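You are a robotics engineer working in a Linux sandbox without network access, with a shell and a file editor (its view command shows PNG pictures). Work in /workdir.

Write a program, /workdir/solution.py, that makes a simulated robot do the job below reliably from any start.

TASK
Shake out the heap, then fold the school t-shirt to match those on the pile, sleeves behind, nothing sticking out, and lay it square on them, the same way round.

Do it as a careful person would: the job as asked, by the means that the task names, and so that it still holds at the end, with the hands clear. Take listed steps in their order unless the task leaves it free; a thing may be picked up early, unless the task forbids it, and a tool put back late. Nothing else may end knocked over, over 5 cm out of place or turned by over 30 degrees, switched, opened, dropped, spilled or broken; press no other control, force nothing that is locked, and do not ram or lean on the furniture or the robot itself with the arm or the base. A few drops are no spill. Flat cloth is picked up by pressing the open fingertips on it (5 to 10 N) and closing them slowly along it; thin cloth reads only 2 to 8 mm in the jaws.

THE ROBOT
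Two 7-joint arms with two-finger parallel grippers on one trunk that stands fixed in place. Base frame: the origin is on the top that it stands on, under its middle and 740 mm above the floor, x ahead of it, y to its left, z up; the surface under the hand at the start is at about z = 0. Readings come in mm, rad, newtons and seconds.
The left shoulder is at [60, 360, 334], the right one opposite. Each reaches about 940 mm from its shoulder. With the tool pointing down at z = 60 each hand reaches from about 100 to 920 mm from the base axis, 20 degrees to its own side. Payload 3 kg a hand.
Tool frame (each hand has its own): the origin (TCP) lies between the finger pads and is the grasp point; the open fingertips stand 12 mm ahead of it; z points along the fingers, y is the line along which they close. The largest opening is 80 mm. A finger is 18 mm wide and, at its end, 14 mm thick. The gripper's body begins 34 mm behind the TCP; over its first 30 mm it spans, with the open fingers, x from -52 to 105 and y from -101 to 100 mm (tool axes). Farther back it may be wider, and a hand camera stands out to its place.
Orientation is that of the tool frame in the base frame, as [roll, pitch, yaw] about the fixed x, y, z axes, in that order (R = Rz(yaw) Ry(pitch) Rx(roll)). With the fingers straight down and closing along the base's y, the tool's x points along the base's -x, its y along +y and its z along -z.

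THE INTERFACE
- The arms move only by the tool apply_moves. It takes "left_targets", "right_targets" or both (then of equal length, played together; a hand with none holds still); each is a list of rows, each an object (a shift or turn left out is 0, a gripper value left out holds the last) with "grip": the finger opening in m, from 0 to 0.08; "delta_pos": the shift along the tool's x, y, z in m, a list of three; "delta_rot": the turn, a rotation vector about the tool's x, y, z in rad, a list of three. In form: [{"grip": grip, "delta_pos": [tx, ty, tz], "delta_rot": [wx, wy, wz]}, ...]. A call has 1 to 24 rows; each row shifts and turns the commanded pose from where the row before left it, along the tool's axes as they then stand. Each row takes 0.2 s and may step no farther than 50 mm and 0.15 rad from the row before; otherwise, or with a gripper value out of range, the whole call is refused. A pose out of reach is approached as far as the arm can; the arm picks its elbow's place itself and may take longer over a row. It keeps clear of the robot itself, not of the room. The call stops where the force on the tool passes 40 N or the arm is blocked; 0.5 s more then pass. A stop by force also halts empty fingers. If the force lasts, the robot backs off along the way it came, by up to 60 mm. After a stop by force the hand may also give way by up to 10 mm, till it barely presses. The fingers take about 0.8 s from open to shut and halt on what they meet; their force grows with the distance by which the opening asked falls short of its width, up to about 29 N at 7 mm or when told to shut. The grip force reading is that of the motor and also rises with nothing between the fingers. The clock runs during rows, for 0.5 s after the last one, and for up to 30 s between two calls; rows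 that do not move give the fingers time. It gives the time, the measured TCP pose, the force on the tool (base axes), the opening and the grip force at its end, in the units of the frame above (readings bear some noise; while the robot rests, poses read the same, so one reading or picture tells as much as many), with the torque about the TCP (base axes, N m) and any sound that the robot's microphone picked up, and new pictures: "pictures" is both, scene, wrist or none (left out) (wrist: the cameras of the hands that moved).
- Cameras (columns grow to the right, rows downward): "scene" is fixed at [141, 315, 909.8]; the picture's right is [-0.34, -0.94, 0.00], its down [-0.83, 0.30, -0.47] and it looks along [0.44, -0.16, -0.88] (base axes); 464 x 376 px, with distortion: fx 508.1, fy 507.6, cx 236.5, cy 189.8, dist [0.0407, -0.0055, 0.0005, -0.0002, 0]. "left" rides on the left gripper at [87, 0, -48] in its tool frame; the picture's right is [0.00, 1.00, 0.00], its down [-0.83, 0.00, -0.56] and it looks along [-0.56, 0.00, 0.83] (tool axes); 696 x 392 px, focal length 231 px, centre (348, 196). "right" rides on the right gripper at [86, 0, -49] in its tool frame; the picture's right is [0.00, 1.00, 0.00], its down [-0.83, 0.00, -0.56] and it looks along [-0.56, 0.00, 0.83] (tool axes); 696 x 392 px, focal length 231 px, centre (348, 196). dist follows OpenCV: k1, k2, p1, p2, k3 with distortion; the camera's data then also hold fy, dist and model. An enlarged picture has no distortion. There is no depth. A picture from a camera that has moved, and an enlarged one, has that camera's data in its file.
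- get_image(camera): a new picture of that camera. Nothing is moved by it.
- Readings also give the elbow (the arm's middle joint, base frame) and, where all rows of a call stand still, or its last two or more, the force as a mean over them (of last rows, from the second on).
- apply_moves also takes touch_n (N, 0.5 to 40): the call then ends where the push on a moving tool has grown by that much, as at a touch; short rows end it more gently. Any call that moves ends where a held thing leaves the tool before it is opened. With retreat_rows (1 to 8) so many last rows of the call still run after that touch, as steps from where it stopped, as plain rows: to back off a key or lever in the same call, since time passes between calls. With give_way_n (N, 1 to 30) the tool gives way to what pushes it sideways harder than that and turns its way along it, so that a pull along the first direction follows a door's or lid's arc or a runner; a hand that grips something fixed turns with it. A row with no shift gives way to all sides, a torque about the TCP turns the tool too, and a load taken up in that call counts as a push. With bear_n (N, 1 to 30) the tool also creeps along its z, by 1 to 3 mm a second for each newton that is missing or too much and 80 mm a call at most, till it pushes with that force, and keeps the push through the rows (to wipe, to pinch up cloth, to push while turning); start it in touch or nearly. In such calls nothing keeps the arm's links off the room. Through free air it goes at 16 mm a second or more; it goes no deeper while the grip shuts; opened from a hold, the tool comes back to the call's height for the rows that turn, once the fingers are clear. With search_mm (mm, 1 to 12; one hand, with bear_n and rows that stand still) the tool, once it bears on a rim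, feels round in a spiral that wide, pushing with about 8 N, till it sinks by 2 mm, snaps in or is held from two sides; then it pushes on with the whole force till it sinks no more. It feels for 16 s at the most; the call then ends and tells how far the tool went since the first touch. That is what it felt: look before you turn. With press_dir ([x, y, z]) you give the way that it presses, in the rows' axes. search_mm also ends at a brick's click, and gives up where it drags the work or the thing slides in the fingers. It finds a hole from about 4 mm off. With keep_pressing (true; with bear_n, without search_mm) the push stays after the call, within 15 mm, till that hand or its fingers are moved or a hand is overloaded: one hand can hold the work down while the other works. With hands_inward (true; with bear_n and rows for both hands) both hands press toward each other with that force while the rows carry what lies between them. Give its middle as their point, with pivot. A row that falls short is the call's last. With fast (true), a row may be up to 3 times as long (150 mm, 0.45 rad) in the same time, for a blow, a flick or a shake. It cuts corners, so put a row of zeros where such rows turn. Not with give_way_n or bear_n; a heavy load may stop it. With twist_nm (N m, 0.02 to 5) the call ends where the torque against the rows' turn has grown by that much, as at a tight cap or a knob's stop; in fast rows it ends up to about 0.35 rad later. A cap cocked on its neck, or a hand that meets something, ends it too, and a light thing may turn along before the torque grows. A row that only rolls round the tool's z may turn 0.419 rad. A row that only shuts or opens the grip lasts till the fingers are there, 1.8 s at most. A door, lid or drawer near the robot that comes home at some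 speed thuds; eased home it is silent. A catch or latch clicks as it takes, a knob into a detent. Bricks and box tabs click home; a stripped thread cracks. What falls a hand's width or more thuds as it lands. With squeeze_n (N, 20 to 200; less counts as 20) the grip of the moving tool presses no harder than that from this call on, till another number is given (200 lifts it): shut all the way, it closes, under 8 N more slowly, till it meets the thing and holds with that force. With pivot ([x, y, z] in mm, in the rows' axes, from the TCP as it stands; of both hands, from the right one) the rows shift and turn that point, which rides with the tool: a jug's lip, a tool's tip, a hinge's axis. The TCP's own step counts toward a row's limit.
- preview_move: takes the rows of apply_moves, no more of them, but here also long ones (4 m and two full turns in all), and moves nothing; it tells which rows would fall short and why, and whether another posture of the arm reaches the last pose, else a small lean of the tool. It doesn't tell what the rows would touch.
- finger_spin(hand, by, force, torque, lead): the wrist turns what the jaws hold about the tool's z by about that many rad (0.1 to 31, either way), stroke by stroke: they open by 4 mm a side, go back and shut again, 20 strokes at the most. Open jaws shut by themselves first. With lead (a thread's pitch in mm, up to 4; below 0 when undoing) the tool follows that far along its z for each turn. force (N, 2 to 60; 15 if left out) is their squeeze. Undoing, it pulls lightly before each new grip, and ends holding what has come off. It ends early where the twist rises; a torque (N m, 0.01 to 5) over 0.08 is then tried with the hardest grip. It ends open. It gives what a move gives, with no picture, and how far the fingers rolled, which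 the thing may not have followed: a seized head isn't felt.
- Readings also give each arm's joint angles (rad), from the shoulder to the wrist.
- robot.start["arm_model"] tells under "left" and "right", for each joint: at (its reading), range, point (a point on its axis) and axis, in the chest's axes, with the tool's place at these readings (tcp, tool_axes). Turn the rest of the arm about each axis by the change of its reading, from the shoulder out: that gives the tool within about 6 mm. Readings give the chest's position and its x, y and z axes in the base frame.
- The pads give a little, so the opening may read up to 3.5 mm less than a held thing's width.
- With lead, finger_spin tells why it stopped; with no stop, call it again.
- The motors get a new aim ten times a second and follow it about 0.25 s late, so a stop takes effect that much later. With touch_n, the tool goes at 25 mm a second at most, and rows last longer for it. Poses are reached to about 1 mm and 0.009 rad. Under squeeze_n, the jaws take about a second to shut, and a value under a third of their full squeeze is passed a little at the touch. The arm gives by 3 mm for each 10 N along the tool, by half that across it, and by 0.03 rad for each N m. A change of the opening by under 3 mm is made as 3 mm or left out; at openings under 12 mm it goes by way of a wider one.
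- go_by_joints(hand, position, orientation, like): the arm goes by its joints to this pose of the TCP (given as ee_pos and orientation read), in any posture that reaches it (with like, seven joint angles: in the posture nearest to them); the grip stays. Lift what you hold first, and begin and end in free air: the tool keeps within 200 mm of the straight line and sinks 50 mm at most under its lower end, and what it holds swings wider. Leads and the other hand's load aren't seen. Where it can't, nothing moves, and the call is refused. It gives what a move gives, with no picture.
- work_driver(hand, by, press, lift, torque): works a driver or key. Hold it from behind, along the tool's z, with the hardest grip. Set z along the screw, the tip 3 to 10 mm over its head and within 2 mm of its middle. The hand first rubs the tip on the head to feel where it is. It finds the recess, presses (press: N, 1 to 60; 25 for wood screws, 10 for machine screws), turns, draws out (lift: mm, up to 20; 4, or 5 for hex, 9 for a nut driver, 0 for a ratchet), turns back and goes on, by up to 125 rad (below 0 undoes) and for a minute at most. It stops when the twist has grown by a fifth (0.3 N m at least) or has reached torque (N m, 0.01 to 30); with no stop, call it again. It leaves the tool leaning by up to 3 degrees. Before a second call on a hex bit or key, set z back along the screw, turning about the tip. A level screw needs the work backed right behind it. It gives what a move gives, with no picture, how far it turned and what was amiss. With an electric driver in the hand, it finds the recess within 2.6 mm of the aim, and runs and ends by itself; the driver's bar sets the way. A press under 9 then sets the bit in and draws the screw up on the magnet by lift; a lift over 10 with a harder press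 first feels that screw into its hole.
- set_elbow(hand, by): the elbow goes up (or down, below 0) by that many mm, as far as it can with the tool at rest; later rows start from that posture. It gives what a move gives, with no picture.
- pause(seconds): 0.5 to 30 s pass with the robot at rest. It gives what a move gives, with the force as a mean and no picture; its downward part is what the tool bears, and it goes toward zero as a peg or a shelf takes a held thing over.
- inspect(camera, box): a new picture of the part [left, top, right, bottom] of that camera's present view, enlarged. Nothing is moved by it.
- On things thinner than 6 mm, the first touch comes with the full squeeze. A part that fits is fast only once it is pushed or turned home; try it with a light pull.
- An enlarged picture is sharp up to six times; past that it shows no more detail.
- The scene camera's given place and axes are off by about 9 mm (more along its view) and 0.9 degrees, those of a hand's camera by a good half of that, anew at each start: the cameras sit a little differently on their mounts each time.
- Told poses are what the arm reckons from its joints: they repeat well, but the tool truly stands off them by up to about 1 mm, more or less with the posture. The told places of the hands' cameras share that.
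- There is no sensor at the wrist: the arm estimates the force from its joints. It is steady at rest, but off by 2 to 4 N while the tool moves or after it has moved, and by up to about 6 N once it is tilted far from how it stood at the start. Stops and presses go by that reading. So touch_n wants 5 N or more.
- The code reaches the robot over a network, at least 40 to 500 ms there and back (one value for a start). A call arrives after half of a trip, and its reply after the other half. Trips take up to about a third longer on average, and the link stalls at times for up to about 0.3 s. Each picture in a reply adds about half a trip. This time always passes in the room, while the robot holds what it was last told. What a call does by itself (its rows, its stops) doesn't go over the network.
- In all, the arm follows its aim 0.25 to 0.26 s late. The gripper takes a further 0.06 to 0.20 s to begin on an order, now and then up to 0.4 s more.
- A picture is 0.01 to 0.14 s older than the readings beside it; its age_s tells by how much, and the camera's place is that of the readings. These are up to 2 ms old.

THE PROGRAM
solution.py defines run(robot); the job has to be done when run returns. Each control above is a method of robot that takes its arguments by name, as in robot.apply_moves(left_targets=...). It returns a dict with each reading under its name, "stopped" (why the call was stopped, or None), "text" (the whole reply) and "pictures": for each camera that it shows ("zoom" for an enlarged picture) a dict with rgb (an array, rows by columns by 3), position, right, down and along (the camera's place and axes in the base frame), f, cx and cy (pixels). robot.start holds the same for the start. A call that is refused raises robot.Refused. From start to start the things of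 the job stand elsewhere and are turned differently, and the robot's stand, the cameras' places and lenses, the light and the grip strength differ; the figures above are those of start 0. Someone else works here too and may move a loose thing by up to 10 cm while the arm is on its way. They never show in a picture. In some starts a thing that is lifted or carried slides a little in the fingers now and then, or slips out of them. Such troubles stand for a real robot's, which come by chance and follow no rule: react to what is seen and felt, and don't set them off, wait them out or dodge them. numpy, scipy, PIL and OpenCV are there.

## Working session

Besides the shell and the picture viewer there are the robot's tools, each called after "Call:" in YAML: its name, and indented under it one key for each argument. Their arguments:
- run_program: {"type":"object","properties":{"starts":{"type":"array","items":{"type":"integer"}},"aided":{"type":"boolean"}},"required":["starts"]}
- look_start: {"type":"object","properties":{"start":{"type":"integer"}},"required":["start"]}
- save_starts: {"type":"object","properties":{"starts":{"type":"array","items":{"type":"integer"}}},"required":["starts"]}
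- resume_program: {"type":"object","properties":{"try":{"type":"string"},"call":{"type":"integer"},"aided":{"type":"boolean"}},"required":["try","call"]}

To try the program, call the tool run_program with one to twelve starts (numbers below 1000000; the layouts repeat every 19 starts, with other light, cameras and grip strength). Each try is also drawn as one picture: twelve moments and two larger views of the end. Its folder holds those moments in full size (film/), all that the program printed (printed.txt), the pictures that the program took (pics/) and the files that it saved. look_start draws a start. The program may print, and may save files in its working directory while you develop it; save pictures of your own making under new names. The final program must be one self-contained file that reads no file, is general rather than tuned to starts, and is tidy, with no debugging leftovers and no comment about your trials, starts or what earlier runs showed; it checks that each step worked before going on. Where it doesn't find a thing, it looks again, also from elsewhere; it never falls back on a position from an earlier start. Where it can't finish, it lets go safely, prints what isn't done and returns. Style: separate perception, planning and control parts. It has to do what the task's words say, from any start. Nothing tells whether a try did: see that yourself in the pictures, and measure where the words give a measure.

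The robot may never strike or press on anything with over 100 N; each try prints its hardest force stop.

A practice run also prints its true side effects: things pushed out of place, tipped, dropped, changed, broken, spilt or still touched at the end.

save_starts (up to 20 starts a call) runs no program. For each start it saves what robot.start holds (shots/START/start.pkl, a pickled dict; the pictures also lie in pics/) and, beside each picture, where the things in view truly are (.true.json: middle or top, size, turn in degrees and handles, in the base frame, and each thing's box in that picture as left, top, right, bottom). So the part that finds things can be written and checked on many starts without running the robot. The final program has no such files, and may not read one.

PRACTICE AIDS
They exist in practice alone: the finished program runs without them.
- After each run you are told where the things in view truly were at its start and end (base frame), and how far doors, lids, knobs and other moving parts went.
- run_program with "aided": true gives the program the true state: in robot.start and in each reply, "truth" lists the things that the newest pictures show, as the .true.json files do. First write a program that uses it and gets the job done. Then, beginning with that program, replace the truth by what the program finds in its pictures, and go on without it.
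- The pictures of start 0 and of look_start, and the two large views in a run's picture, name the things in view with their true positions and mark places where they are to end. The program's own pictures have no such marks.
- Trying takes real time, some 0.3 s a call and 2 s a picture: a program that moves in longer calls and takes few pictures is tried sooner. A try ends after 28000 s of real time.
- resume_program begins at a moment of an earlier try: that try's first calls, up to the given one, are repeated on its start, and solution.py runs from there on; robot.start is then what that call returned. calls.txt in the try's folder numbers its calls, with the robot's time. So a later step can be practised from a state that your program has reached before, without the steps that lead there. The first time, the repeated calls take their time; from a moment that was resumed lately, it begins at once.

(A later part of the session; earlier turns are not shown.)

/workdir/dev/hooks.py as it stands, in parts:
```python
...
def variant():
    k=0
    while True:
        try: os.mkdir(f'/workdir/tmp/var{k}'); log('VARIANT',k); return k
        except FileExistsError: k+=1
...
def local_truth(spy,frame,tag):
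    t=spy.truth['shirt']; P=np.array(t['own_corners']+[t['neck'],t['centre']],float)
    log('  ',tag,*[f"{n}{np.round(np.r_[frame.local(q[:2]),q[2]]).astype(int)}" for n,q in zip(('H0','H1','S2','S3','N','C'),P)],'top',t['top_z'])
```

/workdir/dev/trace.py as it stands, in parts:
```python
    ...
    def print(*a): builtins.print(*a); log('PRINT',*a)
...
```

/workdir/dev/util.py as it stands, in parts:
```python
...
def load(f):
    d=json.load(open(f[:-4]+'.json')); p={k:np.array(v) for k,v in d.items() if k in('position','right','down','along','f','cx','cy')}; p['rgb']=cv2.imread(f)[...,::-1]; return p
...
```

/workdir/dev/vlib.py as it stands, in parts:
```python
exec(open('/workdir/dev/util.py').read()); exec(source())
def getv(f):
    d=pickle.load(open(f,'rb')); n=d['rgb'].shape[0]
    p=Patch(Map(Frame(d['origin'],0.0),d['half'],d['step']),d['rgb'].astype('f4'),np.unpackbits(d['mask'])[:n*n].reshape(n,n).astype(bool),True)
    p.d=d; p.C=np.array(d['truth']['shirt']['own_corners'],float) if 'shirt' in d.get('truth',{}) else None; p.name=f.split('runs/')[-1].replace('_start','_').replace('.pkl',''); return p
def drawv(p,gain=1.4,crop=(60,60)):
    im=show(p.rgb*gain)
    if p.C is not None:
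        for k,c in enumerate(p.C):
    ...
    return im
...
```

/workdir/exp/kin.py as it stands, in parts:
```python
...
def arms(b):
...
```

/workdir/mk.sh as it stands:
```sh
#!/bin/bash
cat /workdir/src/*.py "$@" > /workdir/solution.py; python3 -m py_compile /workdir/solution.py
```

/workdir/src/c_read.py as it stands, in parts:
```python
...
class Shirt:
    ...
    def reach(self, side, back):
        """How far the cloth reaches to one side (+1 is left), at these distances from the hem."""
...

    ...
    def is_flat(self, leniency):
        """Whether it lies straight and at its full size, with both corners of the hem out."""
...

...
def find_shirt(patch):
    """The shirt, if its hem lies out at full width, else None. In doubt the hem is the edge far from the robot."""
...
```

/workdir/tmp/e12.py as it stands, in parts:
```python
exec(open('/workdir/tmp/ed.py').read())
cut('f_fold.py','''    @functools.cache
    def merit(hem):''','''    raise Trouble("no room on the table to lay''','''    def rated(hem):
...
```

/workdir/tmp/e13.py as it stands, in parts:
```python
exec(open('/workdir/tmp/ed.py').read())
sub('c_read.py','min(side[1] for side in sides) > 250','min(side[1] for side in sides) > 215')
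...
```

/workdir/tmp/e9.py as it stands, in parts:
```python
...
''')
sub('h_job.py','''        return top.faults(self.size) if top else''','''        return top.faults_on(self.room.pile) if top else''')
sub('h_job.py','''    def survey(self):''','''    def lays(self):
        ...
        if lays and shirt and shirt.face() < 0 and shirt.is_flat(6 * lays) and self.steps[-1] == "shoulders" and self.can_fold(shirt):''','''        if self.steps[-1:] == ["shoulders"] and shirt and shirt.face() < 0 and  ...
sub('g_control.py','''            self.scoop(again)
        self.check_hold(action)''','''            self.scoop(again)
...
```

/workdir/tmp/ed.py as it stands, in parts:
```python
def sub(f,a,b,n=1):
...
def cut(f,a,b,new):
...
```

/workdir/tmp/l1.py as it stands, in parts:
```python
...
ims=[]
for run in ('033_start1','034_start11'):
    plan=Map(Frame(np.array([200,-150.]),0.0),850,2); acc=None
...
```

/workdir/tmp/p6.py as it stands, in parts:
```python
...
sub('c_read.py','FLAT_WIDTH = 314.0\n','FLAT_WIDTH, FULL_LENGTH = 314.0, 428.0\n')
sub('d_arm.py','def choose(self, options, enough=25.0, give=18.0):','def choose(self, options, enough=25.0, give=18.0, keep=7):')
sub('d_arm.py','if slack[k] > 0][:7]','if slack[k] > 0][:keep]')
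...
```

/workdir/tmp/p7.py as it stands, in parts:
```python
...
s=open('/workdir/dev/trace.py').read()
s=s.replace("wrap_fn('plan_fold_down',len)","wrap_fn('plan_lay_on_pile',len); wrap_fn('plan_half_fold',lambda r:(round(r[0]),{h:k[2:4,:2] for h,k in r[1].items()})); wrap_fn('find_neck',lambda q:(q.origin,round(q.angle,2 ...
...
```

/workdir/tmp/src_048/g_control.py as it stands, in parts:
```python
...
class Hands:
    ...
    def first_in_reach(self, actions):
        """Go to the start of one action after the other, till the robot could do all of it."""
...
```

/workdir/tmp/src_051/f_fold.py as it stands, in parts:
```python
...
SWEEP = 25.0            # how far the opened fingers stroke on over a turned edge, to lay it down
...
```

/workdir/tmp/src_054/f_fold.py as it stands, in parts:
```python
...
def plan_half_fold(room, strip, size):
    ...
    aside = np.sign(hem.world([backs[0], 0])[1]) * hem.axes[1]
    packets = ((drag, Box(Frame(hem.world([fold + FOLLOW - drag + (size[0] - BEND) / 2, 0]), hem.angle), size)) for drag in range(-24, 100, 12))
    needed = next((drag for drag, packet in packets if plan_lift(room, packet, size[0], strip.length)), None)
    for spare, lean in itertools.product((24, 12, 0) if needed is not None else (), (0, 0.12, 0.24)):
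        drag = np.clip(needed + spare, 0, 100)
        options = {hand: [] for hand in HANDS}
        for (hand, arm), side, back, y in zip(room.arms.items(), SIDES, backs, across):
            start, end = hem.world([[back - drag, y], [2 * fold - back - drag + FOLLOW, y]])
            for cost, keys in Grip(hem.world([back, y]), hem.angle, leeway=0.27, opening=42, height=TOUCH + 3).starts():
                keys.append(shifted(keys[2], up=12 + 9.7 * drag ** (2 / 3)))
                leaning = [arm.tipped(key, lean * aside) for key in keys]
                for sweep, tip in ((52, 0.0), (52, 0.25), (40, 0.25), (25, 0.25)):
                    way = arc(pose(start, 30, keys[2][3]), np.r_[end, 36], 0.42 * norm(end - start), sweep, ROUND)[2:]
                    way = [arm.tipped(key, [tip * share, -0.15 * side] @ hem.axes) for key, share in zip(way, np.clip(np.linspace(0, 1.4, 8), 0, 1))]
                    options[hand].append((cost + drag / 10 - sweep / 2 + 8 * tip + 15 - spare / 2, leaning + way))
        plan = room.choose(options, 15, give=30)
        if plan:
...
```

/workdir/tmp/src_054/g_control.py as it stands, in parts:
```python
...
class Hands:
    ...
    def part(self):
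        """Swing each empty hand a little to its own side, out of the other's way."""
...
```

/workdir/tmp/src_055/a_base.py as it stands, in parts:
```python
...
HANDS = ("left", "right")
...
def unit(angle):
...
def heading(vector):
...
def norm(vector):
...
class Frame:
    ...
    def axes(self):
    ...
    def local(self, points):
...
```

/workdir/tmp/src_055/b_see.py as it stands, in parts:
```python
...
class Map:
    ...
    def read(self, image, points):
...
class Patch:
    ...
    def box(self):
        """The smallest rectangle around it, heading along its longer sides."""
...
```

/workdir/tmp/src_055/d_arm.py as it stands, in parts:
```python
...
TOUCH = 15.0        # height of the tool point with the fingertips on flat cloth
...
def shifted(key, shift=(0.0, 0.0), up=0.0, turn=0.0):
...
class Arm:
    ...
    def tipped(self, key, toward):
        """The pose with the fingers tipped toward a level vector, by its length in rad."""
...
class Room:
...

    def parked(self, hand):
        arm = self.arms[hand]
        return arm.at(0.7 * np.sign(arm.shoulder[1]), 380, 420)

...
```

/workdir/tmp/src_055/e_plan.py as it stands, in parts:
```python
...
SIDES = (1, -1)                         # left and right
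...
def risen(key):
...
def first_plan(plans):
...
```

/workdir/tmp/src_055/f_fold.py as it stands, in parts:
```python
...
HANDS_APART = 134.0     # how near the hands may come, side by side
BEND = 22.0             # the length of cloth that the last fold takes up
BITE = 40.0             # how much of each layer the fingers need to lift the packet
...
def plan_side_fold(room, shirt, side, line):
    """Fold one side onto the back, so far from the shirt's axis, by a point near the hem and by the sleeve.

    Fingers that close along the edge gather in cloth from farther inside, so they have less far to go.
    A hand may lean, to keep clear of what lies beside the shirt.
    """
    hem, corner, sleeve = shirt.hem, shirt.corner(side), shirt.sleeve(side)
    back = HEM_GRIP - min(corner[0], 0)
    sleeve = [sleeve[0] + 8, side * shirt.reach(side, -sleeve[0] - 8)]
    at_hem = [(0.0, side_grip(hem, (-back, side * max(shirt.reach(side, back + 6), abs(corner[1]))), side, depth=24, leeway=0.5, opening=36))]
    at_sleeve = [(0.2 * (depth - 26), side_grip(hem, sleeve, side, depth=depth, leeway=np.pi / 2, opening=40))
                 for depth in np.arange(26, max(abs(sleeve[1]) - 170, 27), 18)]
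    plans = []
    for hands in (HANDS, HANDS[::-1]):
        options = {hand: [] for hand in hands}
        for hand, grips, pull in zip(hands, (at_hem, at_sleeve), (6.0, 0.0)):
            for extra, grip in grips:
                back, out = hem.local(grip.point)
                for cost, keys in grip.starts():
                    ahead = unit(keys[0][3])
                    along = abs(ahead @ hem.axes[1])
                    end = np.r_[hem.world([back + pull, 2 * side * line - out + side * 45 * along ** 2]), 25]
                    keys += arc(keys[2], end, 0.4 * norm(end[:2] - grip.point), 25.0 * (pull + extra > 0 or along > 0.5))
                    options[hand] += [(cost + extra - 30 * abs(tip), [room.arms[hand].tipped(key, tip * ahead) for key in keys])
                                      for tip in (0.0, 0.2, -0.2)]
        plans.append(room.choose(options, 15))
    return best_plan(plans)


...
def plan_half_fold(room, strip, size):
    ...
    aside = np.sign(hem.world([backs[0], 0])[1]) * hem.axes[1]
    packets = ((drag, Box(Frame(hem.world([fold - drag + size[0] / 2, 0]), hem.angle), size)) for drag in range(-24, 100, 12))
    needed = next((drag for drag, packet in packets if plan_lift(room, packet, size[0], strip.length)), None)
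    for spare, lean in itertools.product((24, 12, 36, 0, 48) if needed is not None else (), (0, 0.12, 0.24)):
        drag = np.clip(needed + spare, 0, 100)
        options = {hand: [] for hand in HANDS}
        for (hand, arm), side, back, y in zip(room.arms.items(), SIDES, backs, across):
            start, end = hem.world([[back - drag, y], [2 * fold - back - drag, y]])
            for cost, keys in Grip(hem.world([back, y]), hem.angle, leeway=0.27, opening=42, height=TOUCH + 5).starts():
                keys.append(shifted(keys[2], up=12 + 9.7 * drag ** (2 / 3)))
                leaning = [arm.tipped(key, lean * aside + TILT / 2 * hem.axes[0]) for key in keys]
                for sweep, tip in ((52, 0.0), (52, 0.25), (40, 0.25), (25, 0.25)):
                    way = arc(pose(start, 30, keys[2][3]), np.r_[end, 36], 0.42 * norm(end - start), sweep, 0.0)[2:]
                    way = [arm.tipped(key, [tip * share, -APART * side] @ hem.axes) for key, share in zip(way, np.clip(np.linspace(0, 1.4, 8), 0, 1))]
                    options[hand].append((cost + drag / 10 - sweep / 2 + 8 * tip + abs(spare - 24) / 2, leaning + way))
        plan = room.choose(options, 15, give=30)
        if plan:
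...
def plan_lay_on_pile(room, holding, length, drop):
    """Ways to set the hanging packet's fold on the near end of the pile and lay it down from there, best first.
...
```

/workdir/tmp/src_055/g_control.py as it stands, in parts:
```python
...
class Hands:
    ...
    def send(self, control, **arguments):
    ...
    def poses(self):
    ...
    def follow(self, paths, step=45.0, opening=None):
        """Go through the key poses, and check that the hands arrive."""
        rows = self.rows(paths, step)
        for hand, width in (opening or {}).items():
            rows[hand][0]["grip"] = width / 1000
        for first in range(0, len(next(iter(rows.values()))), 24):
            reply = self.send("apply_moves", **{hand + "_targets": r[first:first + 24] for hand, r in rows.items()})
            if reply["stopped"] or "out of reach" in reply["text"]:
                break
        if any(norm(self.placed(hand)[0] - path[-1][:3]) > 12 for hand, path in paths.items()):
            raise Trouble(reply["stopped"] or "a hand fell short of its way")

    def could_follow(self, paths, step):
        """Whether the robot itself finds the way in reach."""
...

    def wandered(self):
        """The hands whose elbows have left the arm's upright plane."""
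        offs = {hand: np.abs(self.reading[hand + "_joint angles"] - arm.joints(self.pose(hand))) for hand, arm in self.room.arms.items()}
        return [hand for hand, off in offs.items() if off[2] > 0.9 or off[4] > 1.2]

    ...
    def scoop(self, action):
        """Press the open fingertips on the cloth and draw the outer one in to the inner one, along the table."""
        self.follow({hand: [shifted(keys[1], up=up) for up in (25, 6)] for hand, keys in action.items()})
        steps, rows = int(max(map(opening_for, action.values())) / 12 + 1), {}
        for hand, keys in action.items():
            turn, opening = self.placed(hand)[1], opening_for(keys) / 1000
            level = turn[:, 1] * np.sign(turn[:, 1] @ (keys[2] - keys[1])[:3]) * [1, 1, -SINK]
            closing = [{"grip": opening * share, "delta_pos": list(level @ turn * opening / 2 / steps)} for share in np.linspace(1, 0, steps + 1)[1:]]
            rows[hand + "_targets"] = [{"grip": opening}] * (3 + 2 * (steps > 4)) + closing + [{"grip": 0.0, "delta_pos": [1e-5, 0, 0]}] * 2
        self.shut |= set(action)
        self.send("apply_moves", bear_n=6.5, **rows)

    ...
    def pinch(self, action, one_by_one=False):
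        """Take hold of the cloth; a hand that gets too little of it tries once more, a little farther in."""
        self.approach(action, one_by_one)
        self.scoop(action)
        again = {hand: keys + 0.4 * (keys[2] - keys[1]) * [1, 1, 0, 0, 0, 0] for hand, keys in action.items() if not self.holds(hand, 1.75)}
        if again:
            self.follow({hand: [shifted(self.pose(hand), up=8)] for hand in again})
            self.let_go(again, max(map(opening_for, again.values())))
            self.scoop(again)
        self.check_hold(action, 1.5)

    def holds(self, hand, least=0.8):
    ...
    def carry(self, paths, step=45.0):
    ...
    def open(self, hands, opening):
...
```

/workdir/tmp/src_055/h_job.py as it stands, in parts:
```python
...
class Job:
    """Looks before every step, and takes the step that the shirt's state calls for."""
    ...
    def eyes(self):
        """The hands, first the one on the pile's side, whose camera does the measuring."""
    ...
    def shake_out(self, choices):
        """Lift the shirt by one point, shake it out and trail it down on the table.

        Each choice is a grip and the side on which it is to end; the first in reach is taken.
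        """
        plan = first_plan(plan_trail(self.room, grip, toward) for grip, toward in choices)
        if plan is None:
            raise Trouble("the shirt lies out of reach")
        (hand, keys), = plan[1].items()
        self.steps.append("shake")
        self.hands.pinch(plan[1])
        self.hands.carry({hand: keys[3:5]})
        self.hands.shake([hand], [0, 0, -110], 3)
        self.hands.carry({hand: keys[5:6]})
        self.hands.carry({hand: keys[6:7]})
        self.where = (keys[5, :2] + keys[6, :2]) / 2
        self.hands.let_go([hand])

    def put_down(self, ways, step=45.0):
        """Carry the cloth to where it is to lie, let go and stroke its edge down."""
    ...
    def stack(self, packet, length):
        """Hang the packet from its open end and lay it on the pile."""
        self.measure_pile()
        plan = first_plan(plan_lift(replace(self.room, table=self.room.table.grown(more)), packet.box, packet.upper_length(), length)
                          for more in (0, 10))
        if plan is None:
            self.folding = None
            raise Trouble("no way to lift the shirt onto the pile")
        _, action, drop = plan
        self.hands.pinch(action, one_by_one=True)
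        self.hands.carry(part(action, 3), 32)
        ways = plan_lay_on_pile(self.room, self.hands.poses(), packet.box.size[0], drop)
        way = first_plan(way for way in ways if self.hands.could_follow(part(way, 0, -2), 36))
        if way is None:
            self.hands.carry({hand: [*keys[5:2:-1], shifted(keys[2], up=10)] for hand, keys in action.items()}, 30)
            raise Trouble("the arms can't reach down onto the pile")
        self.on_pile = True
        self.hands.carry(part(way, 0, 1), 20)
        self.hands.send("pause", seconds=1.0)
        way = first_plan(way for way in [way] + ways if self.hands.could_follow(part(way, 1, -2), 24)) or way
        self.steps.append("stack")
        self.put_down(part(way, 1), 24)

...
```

View /workdir/tmp/m.png

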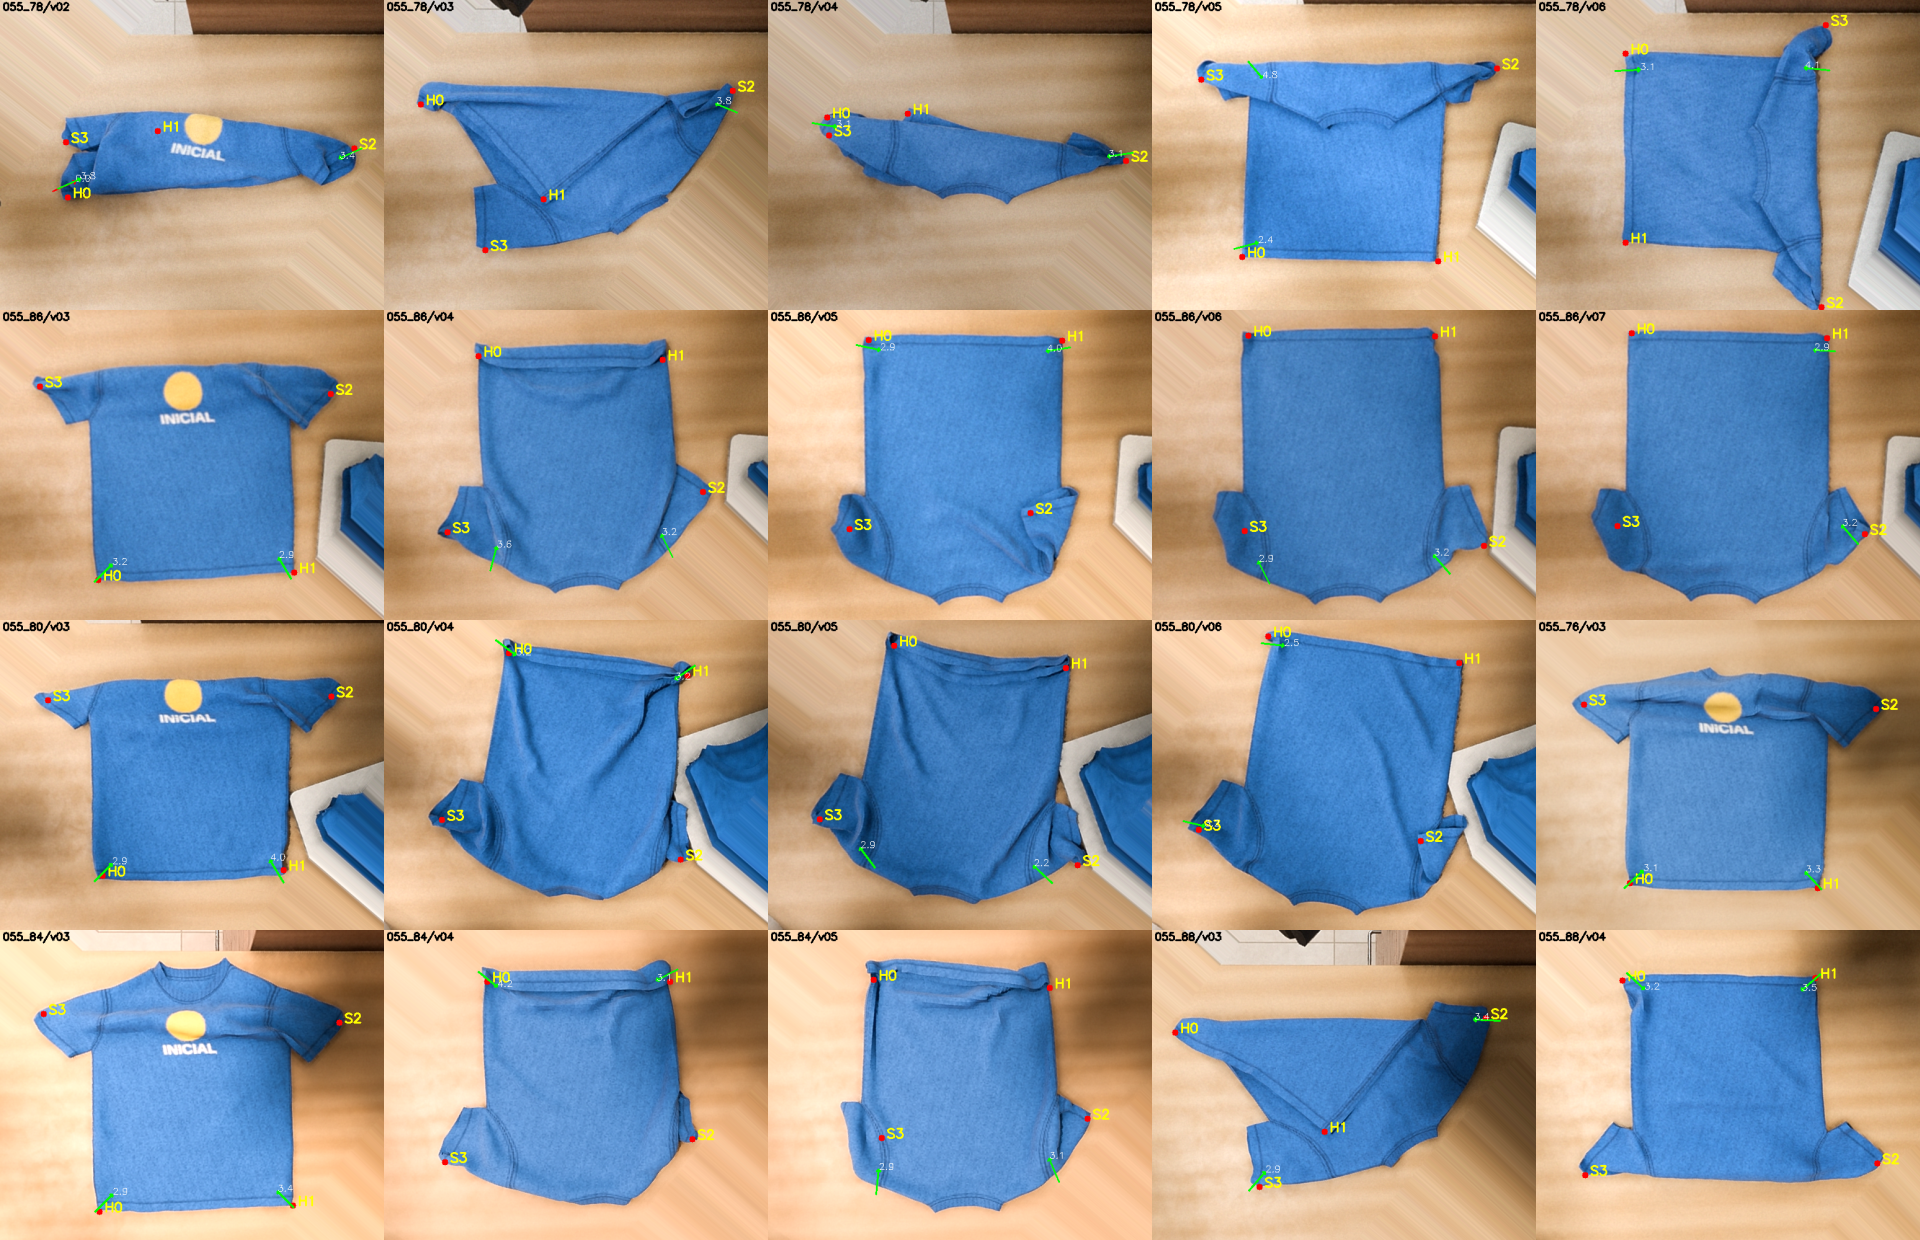

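```bash
cd /workdir; ls runs/007_start1/pics runs/007_start11/pics runs/004_start1/pics | head -50 | tr '\n' ' '; sed -i "s/('033_start1','034_start11')/('007_start1','007_start11')/; s/\[:6\]//" tmp/l1.py; python3 tmp/l1.py && echo ok
```

```text
runs/004_start1/pics: 000_left.json 000_left.png 000_right.json 000_right.png 000_scene.json 000_scene.png 001_left.json 001_left.png 001_right.json 001_right.png  runs/007_start1/pics: 000_left.json 000_left.png 000_right.json 000_right.png 000_scene.json 000_scene.png 001_left.json 001_left.png 001_right.json 001_right.png 002_left.json 002_left.png 002_right.json 002_right.png 004_left.json 004_left.png 004_right.json 004_right.png  runs/007_start11/pics: 000_left.json 000_left.png 000_right.json 000_right.png 000_scene.json 000_scene.png 001_left.json 001_left.png 001_right.json 001_right.png 002_left.json 002_left.png 002_right.json 002_right.png 004_left.json 004_left.png 004_right.json ok
```

View /workdir/tmp/m.png

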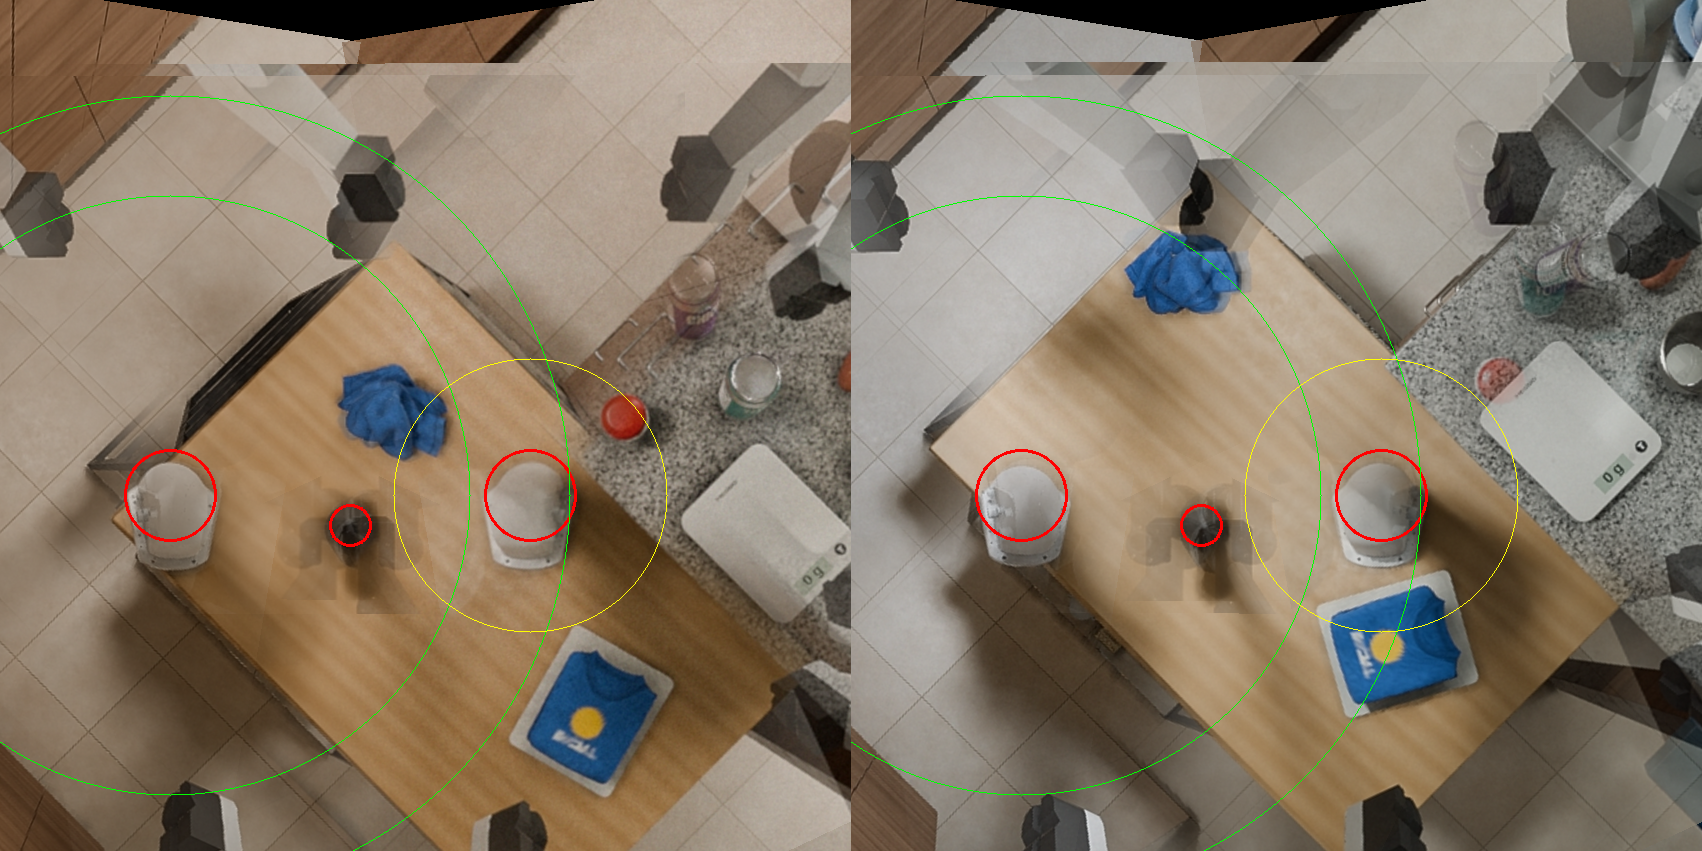

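```bash
cd /workdir; cat > tmp/e14.py <<'EOF'
exec(open('/workdir/tmp/ed.py').read())
sub('g_control.py','''[{"grip": opening}] * (3 + 2 * (steps > 4))''','''[{"grip": opening}] * 5''')
sub('g_control.py','''self.holds(hand, 1.75)''','''self.holds(hand, 2.05)''')
sub('f_fold.py','''opening=42, height=TOUCH + 5)''','''opening=42, height=TOUCH + 3)''')
sub('f_fold.py','''25.0 * (pull + extra > 0 or along > 0.5))''','''25.0 if pull + extra > 0 or along > 0.5 else SLEEVE_SWEEP)''')
sub('f_fold.py','''BEND = 22.0 ''','''SLEEVE_SWEEP = 0.0
BEND = 22.0 ''')
sub('d_arm.py','''    def parked(self, hand):''','''    def leaned_apart(self, paths, lean):
        """The two hands' paths with the wrists leaning away from each other by so much more."""
        toward = lean * unit(heading(np.subtract(paths["right"], paths["left"])))
        return {hand: [arm.tipped(key, side * way) for key, way in zip(paths[hand], toward)]
                for (hand, arm), side in zip(self.arms.items(), (1, -1))}

    def parked(self, hand):''')
sub('h_job.py','''        self.hands.pinch(plan[1])
        self.put_down(part(plan[1], 3))
''','''        self.hands.pinch(plan[1])
        ways = [self.room.leaned_apart(part(plan[1], 3), lean) for lean in (0.0, 0.13, 0.26)]
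        self.put_down(self.hands.first_in_reach(ways, 45) or ways[0])
''')
cut('h_job.py','''        ways = plan_lay_on_pile(self.room, self.hands.poses()''','''        if way is None:''','''        ways = plan_lay_on_pile(self.room, self.hands.poses(), packet.box.size[0], drop)
        way = self.hands.first_in_reach(ways, 36)
        for hand in self.eyes():
            if way is None:
                self.hands.raise_elbow(hand)
                way = self.hands.first_in_reach(ways, 36)
''')
sub('h_job.py','''        way = first_plan(way for way in [way] + ways if self.hands.could_follow(part(way, 1, -2), 24)) or way
        self.steps.append("stack")
        self.put_down(part(way, 1), 24)''','''        ways = [part(way, 1) for way in [way] + ways]
        self.steps.append("stack")
        self.put_down(self.hands.first_in_reach(ways, 24) or ways[0], 24)''')
sub('g_control.py','''    def wandered(self):''','''    def first_in_reach(self, ways, step):
        """The first of these ways that the robot can follow up to where it lets go, or None."""
        return first_plan(way for way in ways if self.could_follow(part(way, 0, -2), step))

    def raise_elbow(self, hand):
        with contextlib.suppress(Trouble):
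            self.send("set_elbow", hand=hand, by=300)

    def wandered(self):''')
EOF
python3 tmp/e14.py; cat > exp/e45.py <<'EOF'
class Stop(Exception): pass
def limited(hard):
    old=Job.step
    def f(self):
        if self.hands.reading['time']>hard: raise Stop()
        return old(self)
    Job.step=f
def main(spy):
    global TIME_ALLOWED, SLEEVE_SWEEP
    TIME_ALLOWED=240; limited(350)
    v=variant(); SLEEVE_SWEEP=(0.0,30.0)[v%2]; R=v%3
    log('VAR SLEEVE',SLEEVE_SWEEP,'RELEASE',R)
    old=Job.put_down
    def put(self,ways,step=45.0):
        if not self.on_pile:
            if self.folding: log('   SWEEP',{h:round(norm(k[-2][:2]-k[-3][:2])) for h,k in ways.items()})
            return old(self,ways,step)
        H=self.hands; F=self.room.pile.frame
        def note(tag):
            spy.get_image(camera='right'); local_truth(spy,F,tag)
        note('HANGING'); H.carry(part(ways,0,-2),step); note('LAID')
        end={h:k[-3] for h,k in ways.items()}
        if R==1:
            rows=H.rows({h:[shifted(k,30*F.axes[0])] for h,k in end.items()},8)
            for r in rows.values():
                for i,x in enumerate(r): x['grip']=0.012+0.056*(i+1)/len(r)
            H.send('apply_moves',**{h+'_targets':r for h,r in rows.items()}); H.shut-=set(HANDS); end=H.poses()
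        else: H.open(HANDS,30)
        note('OPENED')
        if R==2: end={h:shifted(k,45*F.axes[0],35) for h,k in end.items()}
        H.follow({h:[k,risen(k)] for h,k in end.items()},25)
    Job.put_down=put
    _run(spy)
EOF
./mk.sh; timeout 400 python3 tmp/dry.py 054_start62/v06 054_start62/v08:v06 054_start62/v09:v06 055_start78/v03 055_start78/v05;  cat > tmp/sl.py <<'EOF'
exec(open('/workdir/dev/vlib.py').read())
for f in sorted(glob.glob('/workdir/runs/05[4-9]*/v*.pkl')):
    d=pickle.load(open(f,'rb'))
    if d.get('kind')!='look' or d['steps'][-1:]!=['shoulders']: continue
    p=getv(f); s=find_shirt(p)
    if s: print(p.name,s.is_flat(5),[round(np.maximum(s.reach(q,np.arange(250,400,5))-s.width/2,0).sum()*5) for q in SIDES],s.hem.local(p.C[2:,:2]).round().tolist())
EOF
python3 tmp/sl.py
```

```text
054_start62/v06 ['shoulders', 'flat', 'fold'] cpu 1.9 sim 12
054_start62/v08 ['fold', 'fold'] cpu 0.3 sim 13
054_start62/v09 ['fold', 'fold', 'stack'] cpu 0.6 sim 24
055_start78/v03 ['ends', 'sleeves'] cpu 0.6 sim 16
055_start78/v05 ['ends', 'hem'] cpu 0.4 sim 16
054_57/v06 False [1564, 1642] [[-234.0, -155.0], [-289.0, 169.0]]
054_59/v05 False [10, 5136] [[-352.0, -175.0], [-298.0, 86.0]]
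054_59/v07 False [0, 3799] [[-357.0, -172.0], [-286.0, 59.0]]
054_60/v04 True [5465, 7256] [[-310.0, -231.0], [-325.0, 210.0]]
054_61/v04 True [5466, 9288] [[-324.0, -246.0], [-315.0, 203.0]]
054_62/v06 True [3865, 4159] [[-305.0, -204.0], [-319.0, 181.0]]
054_63/v04 False [2425, 7341] [[-326.0, -219.0], [-289.0, 120.0]]
054_63/v05 False [2797, 5678] [[-305.0, -180.0], [-293.0, 127.0]]
054_64/v05 True [7050, 5227] [[-315.0, -184.0], [-328.0, 225.0]]
054_65/v04 True [4673, 7760] [[-334.0, -238.0], [-290.0, 163.0]]
054_69/v05 True [6597, 6960] [[-313.0, -231.0], [-311.0, 223.0]]
054_70/v05 False [275, 6702] [[-306.0, -234.0], [-361.0, 97.0]]
054_74/v03 True [3333, 6503] [[-303.0, -216.0], [-302.0, 133.0]]
055_76/v05 True [983, 7693] [[-307.0, -237.0], [-374.0, 122.0]]
055_79/v04 True [3333, 9978] [[-331.0, -251.0], [-312.0, 160.0]]
055_80/v06 True [7041, 3303] [[-298.0, -135.0], [-339.0, 221.0]]
055_81/v04 True [6075, 4465] [[-317.0, -180.0], [-317.0, 217.0]]
055_82/v04 True [3047, 7214] [[-353.0, -224.0], [-289.0, 133.0]]
055_83/v05 True [6500, 8396] [[-332.0, -226.0], [-325.0, 223.0]]
055_84/v06 True [3980, 6616] [[-316.0, -230.0], [-310.0, 158.0]]
055_85/v04 True [6537, 5304] [[-304.0, -184.0], [-301.0, 209.0]]
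055_86/v05 False [4713, 1554] [[-285.0, -111.0], [-314.0, 181.0]]
055_86/v07 True [5300, 6243] [[-322.0, -225.0], [-316.0, 174.0]]
055_88/v06 True [5779, 6893] [[-321.0, -211.0], [-306.0, 197.0]]
055_93/v04 True [4228, 8870] [[-311.0, -238.0], [-304.0, 176.0]]
```

```bash
cd /workdir; rm -rf tmp/var[0-9]*; ./mk.sh dev/hooks.py dev/trace.py exp/e45.py; cp -r src tmp/src_056
```

```text
(no output)
```

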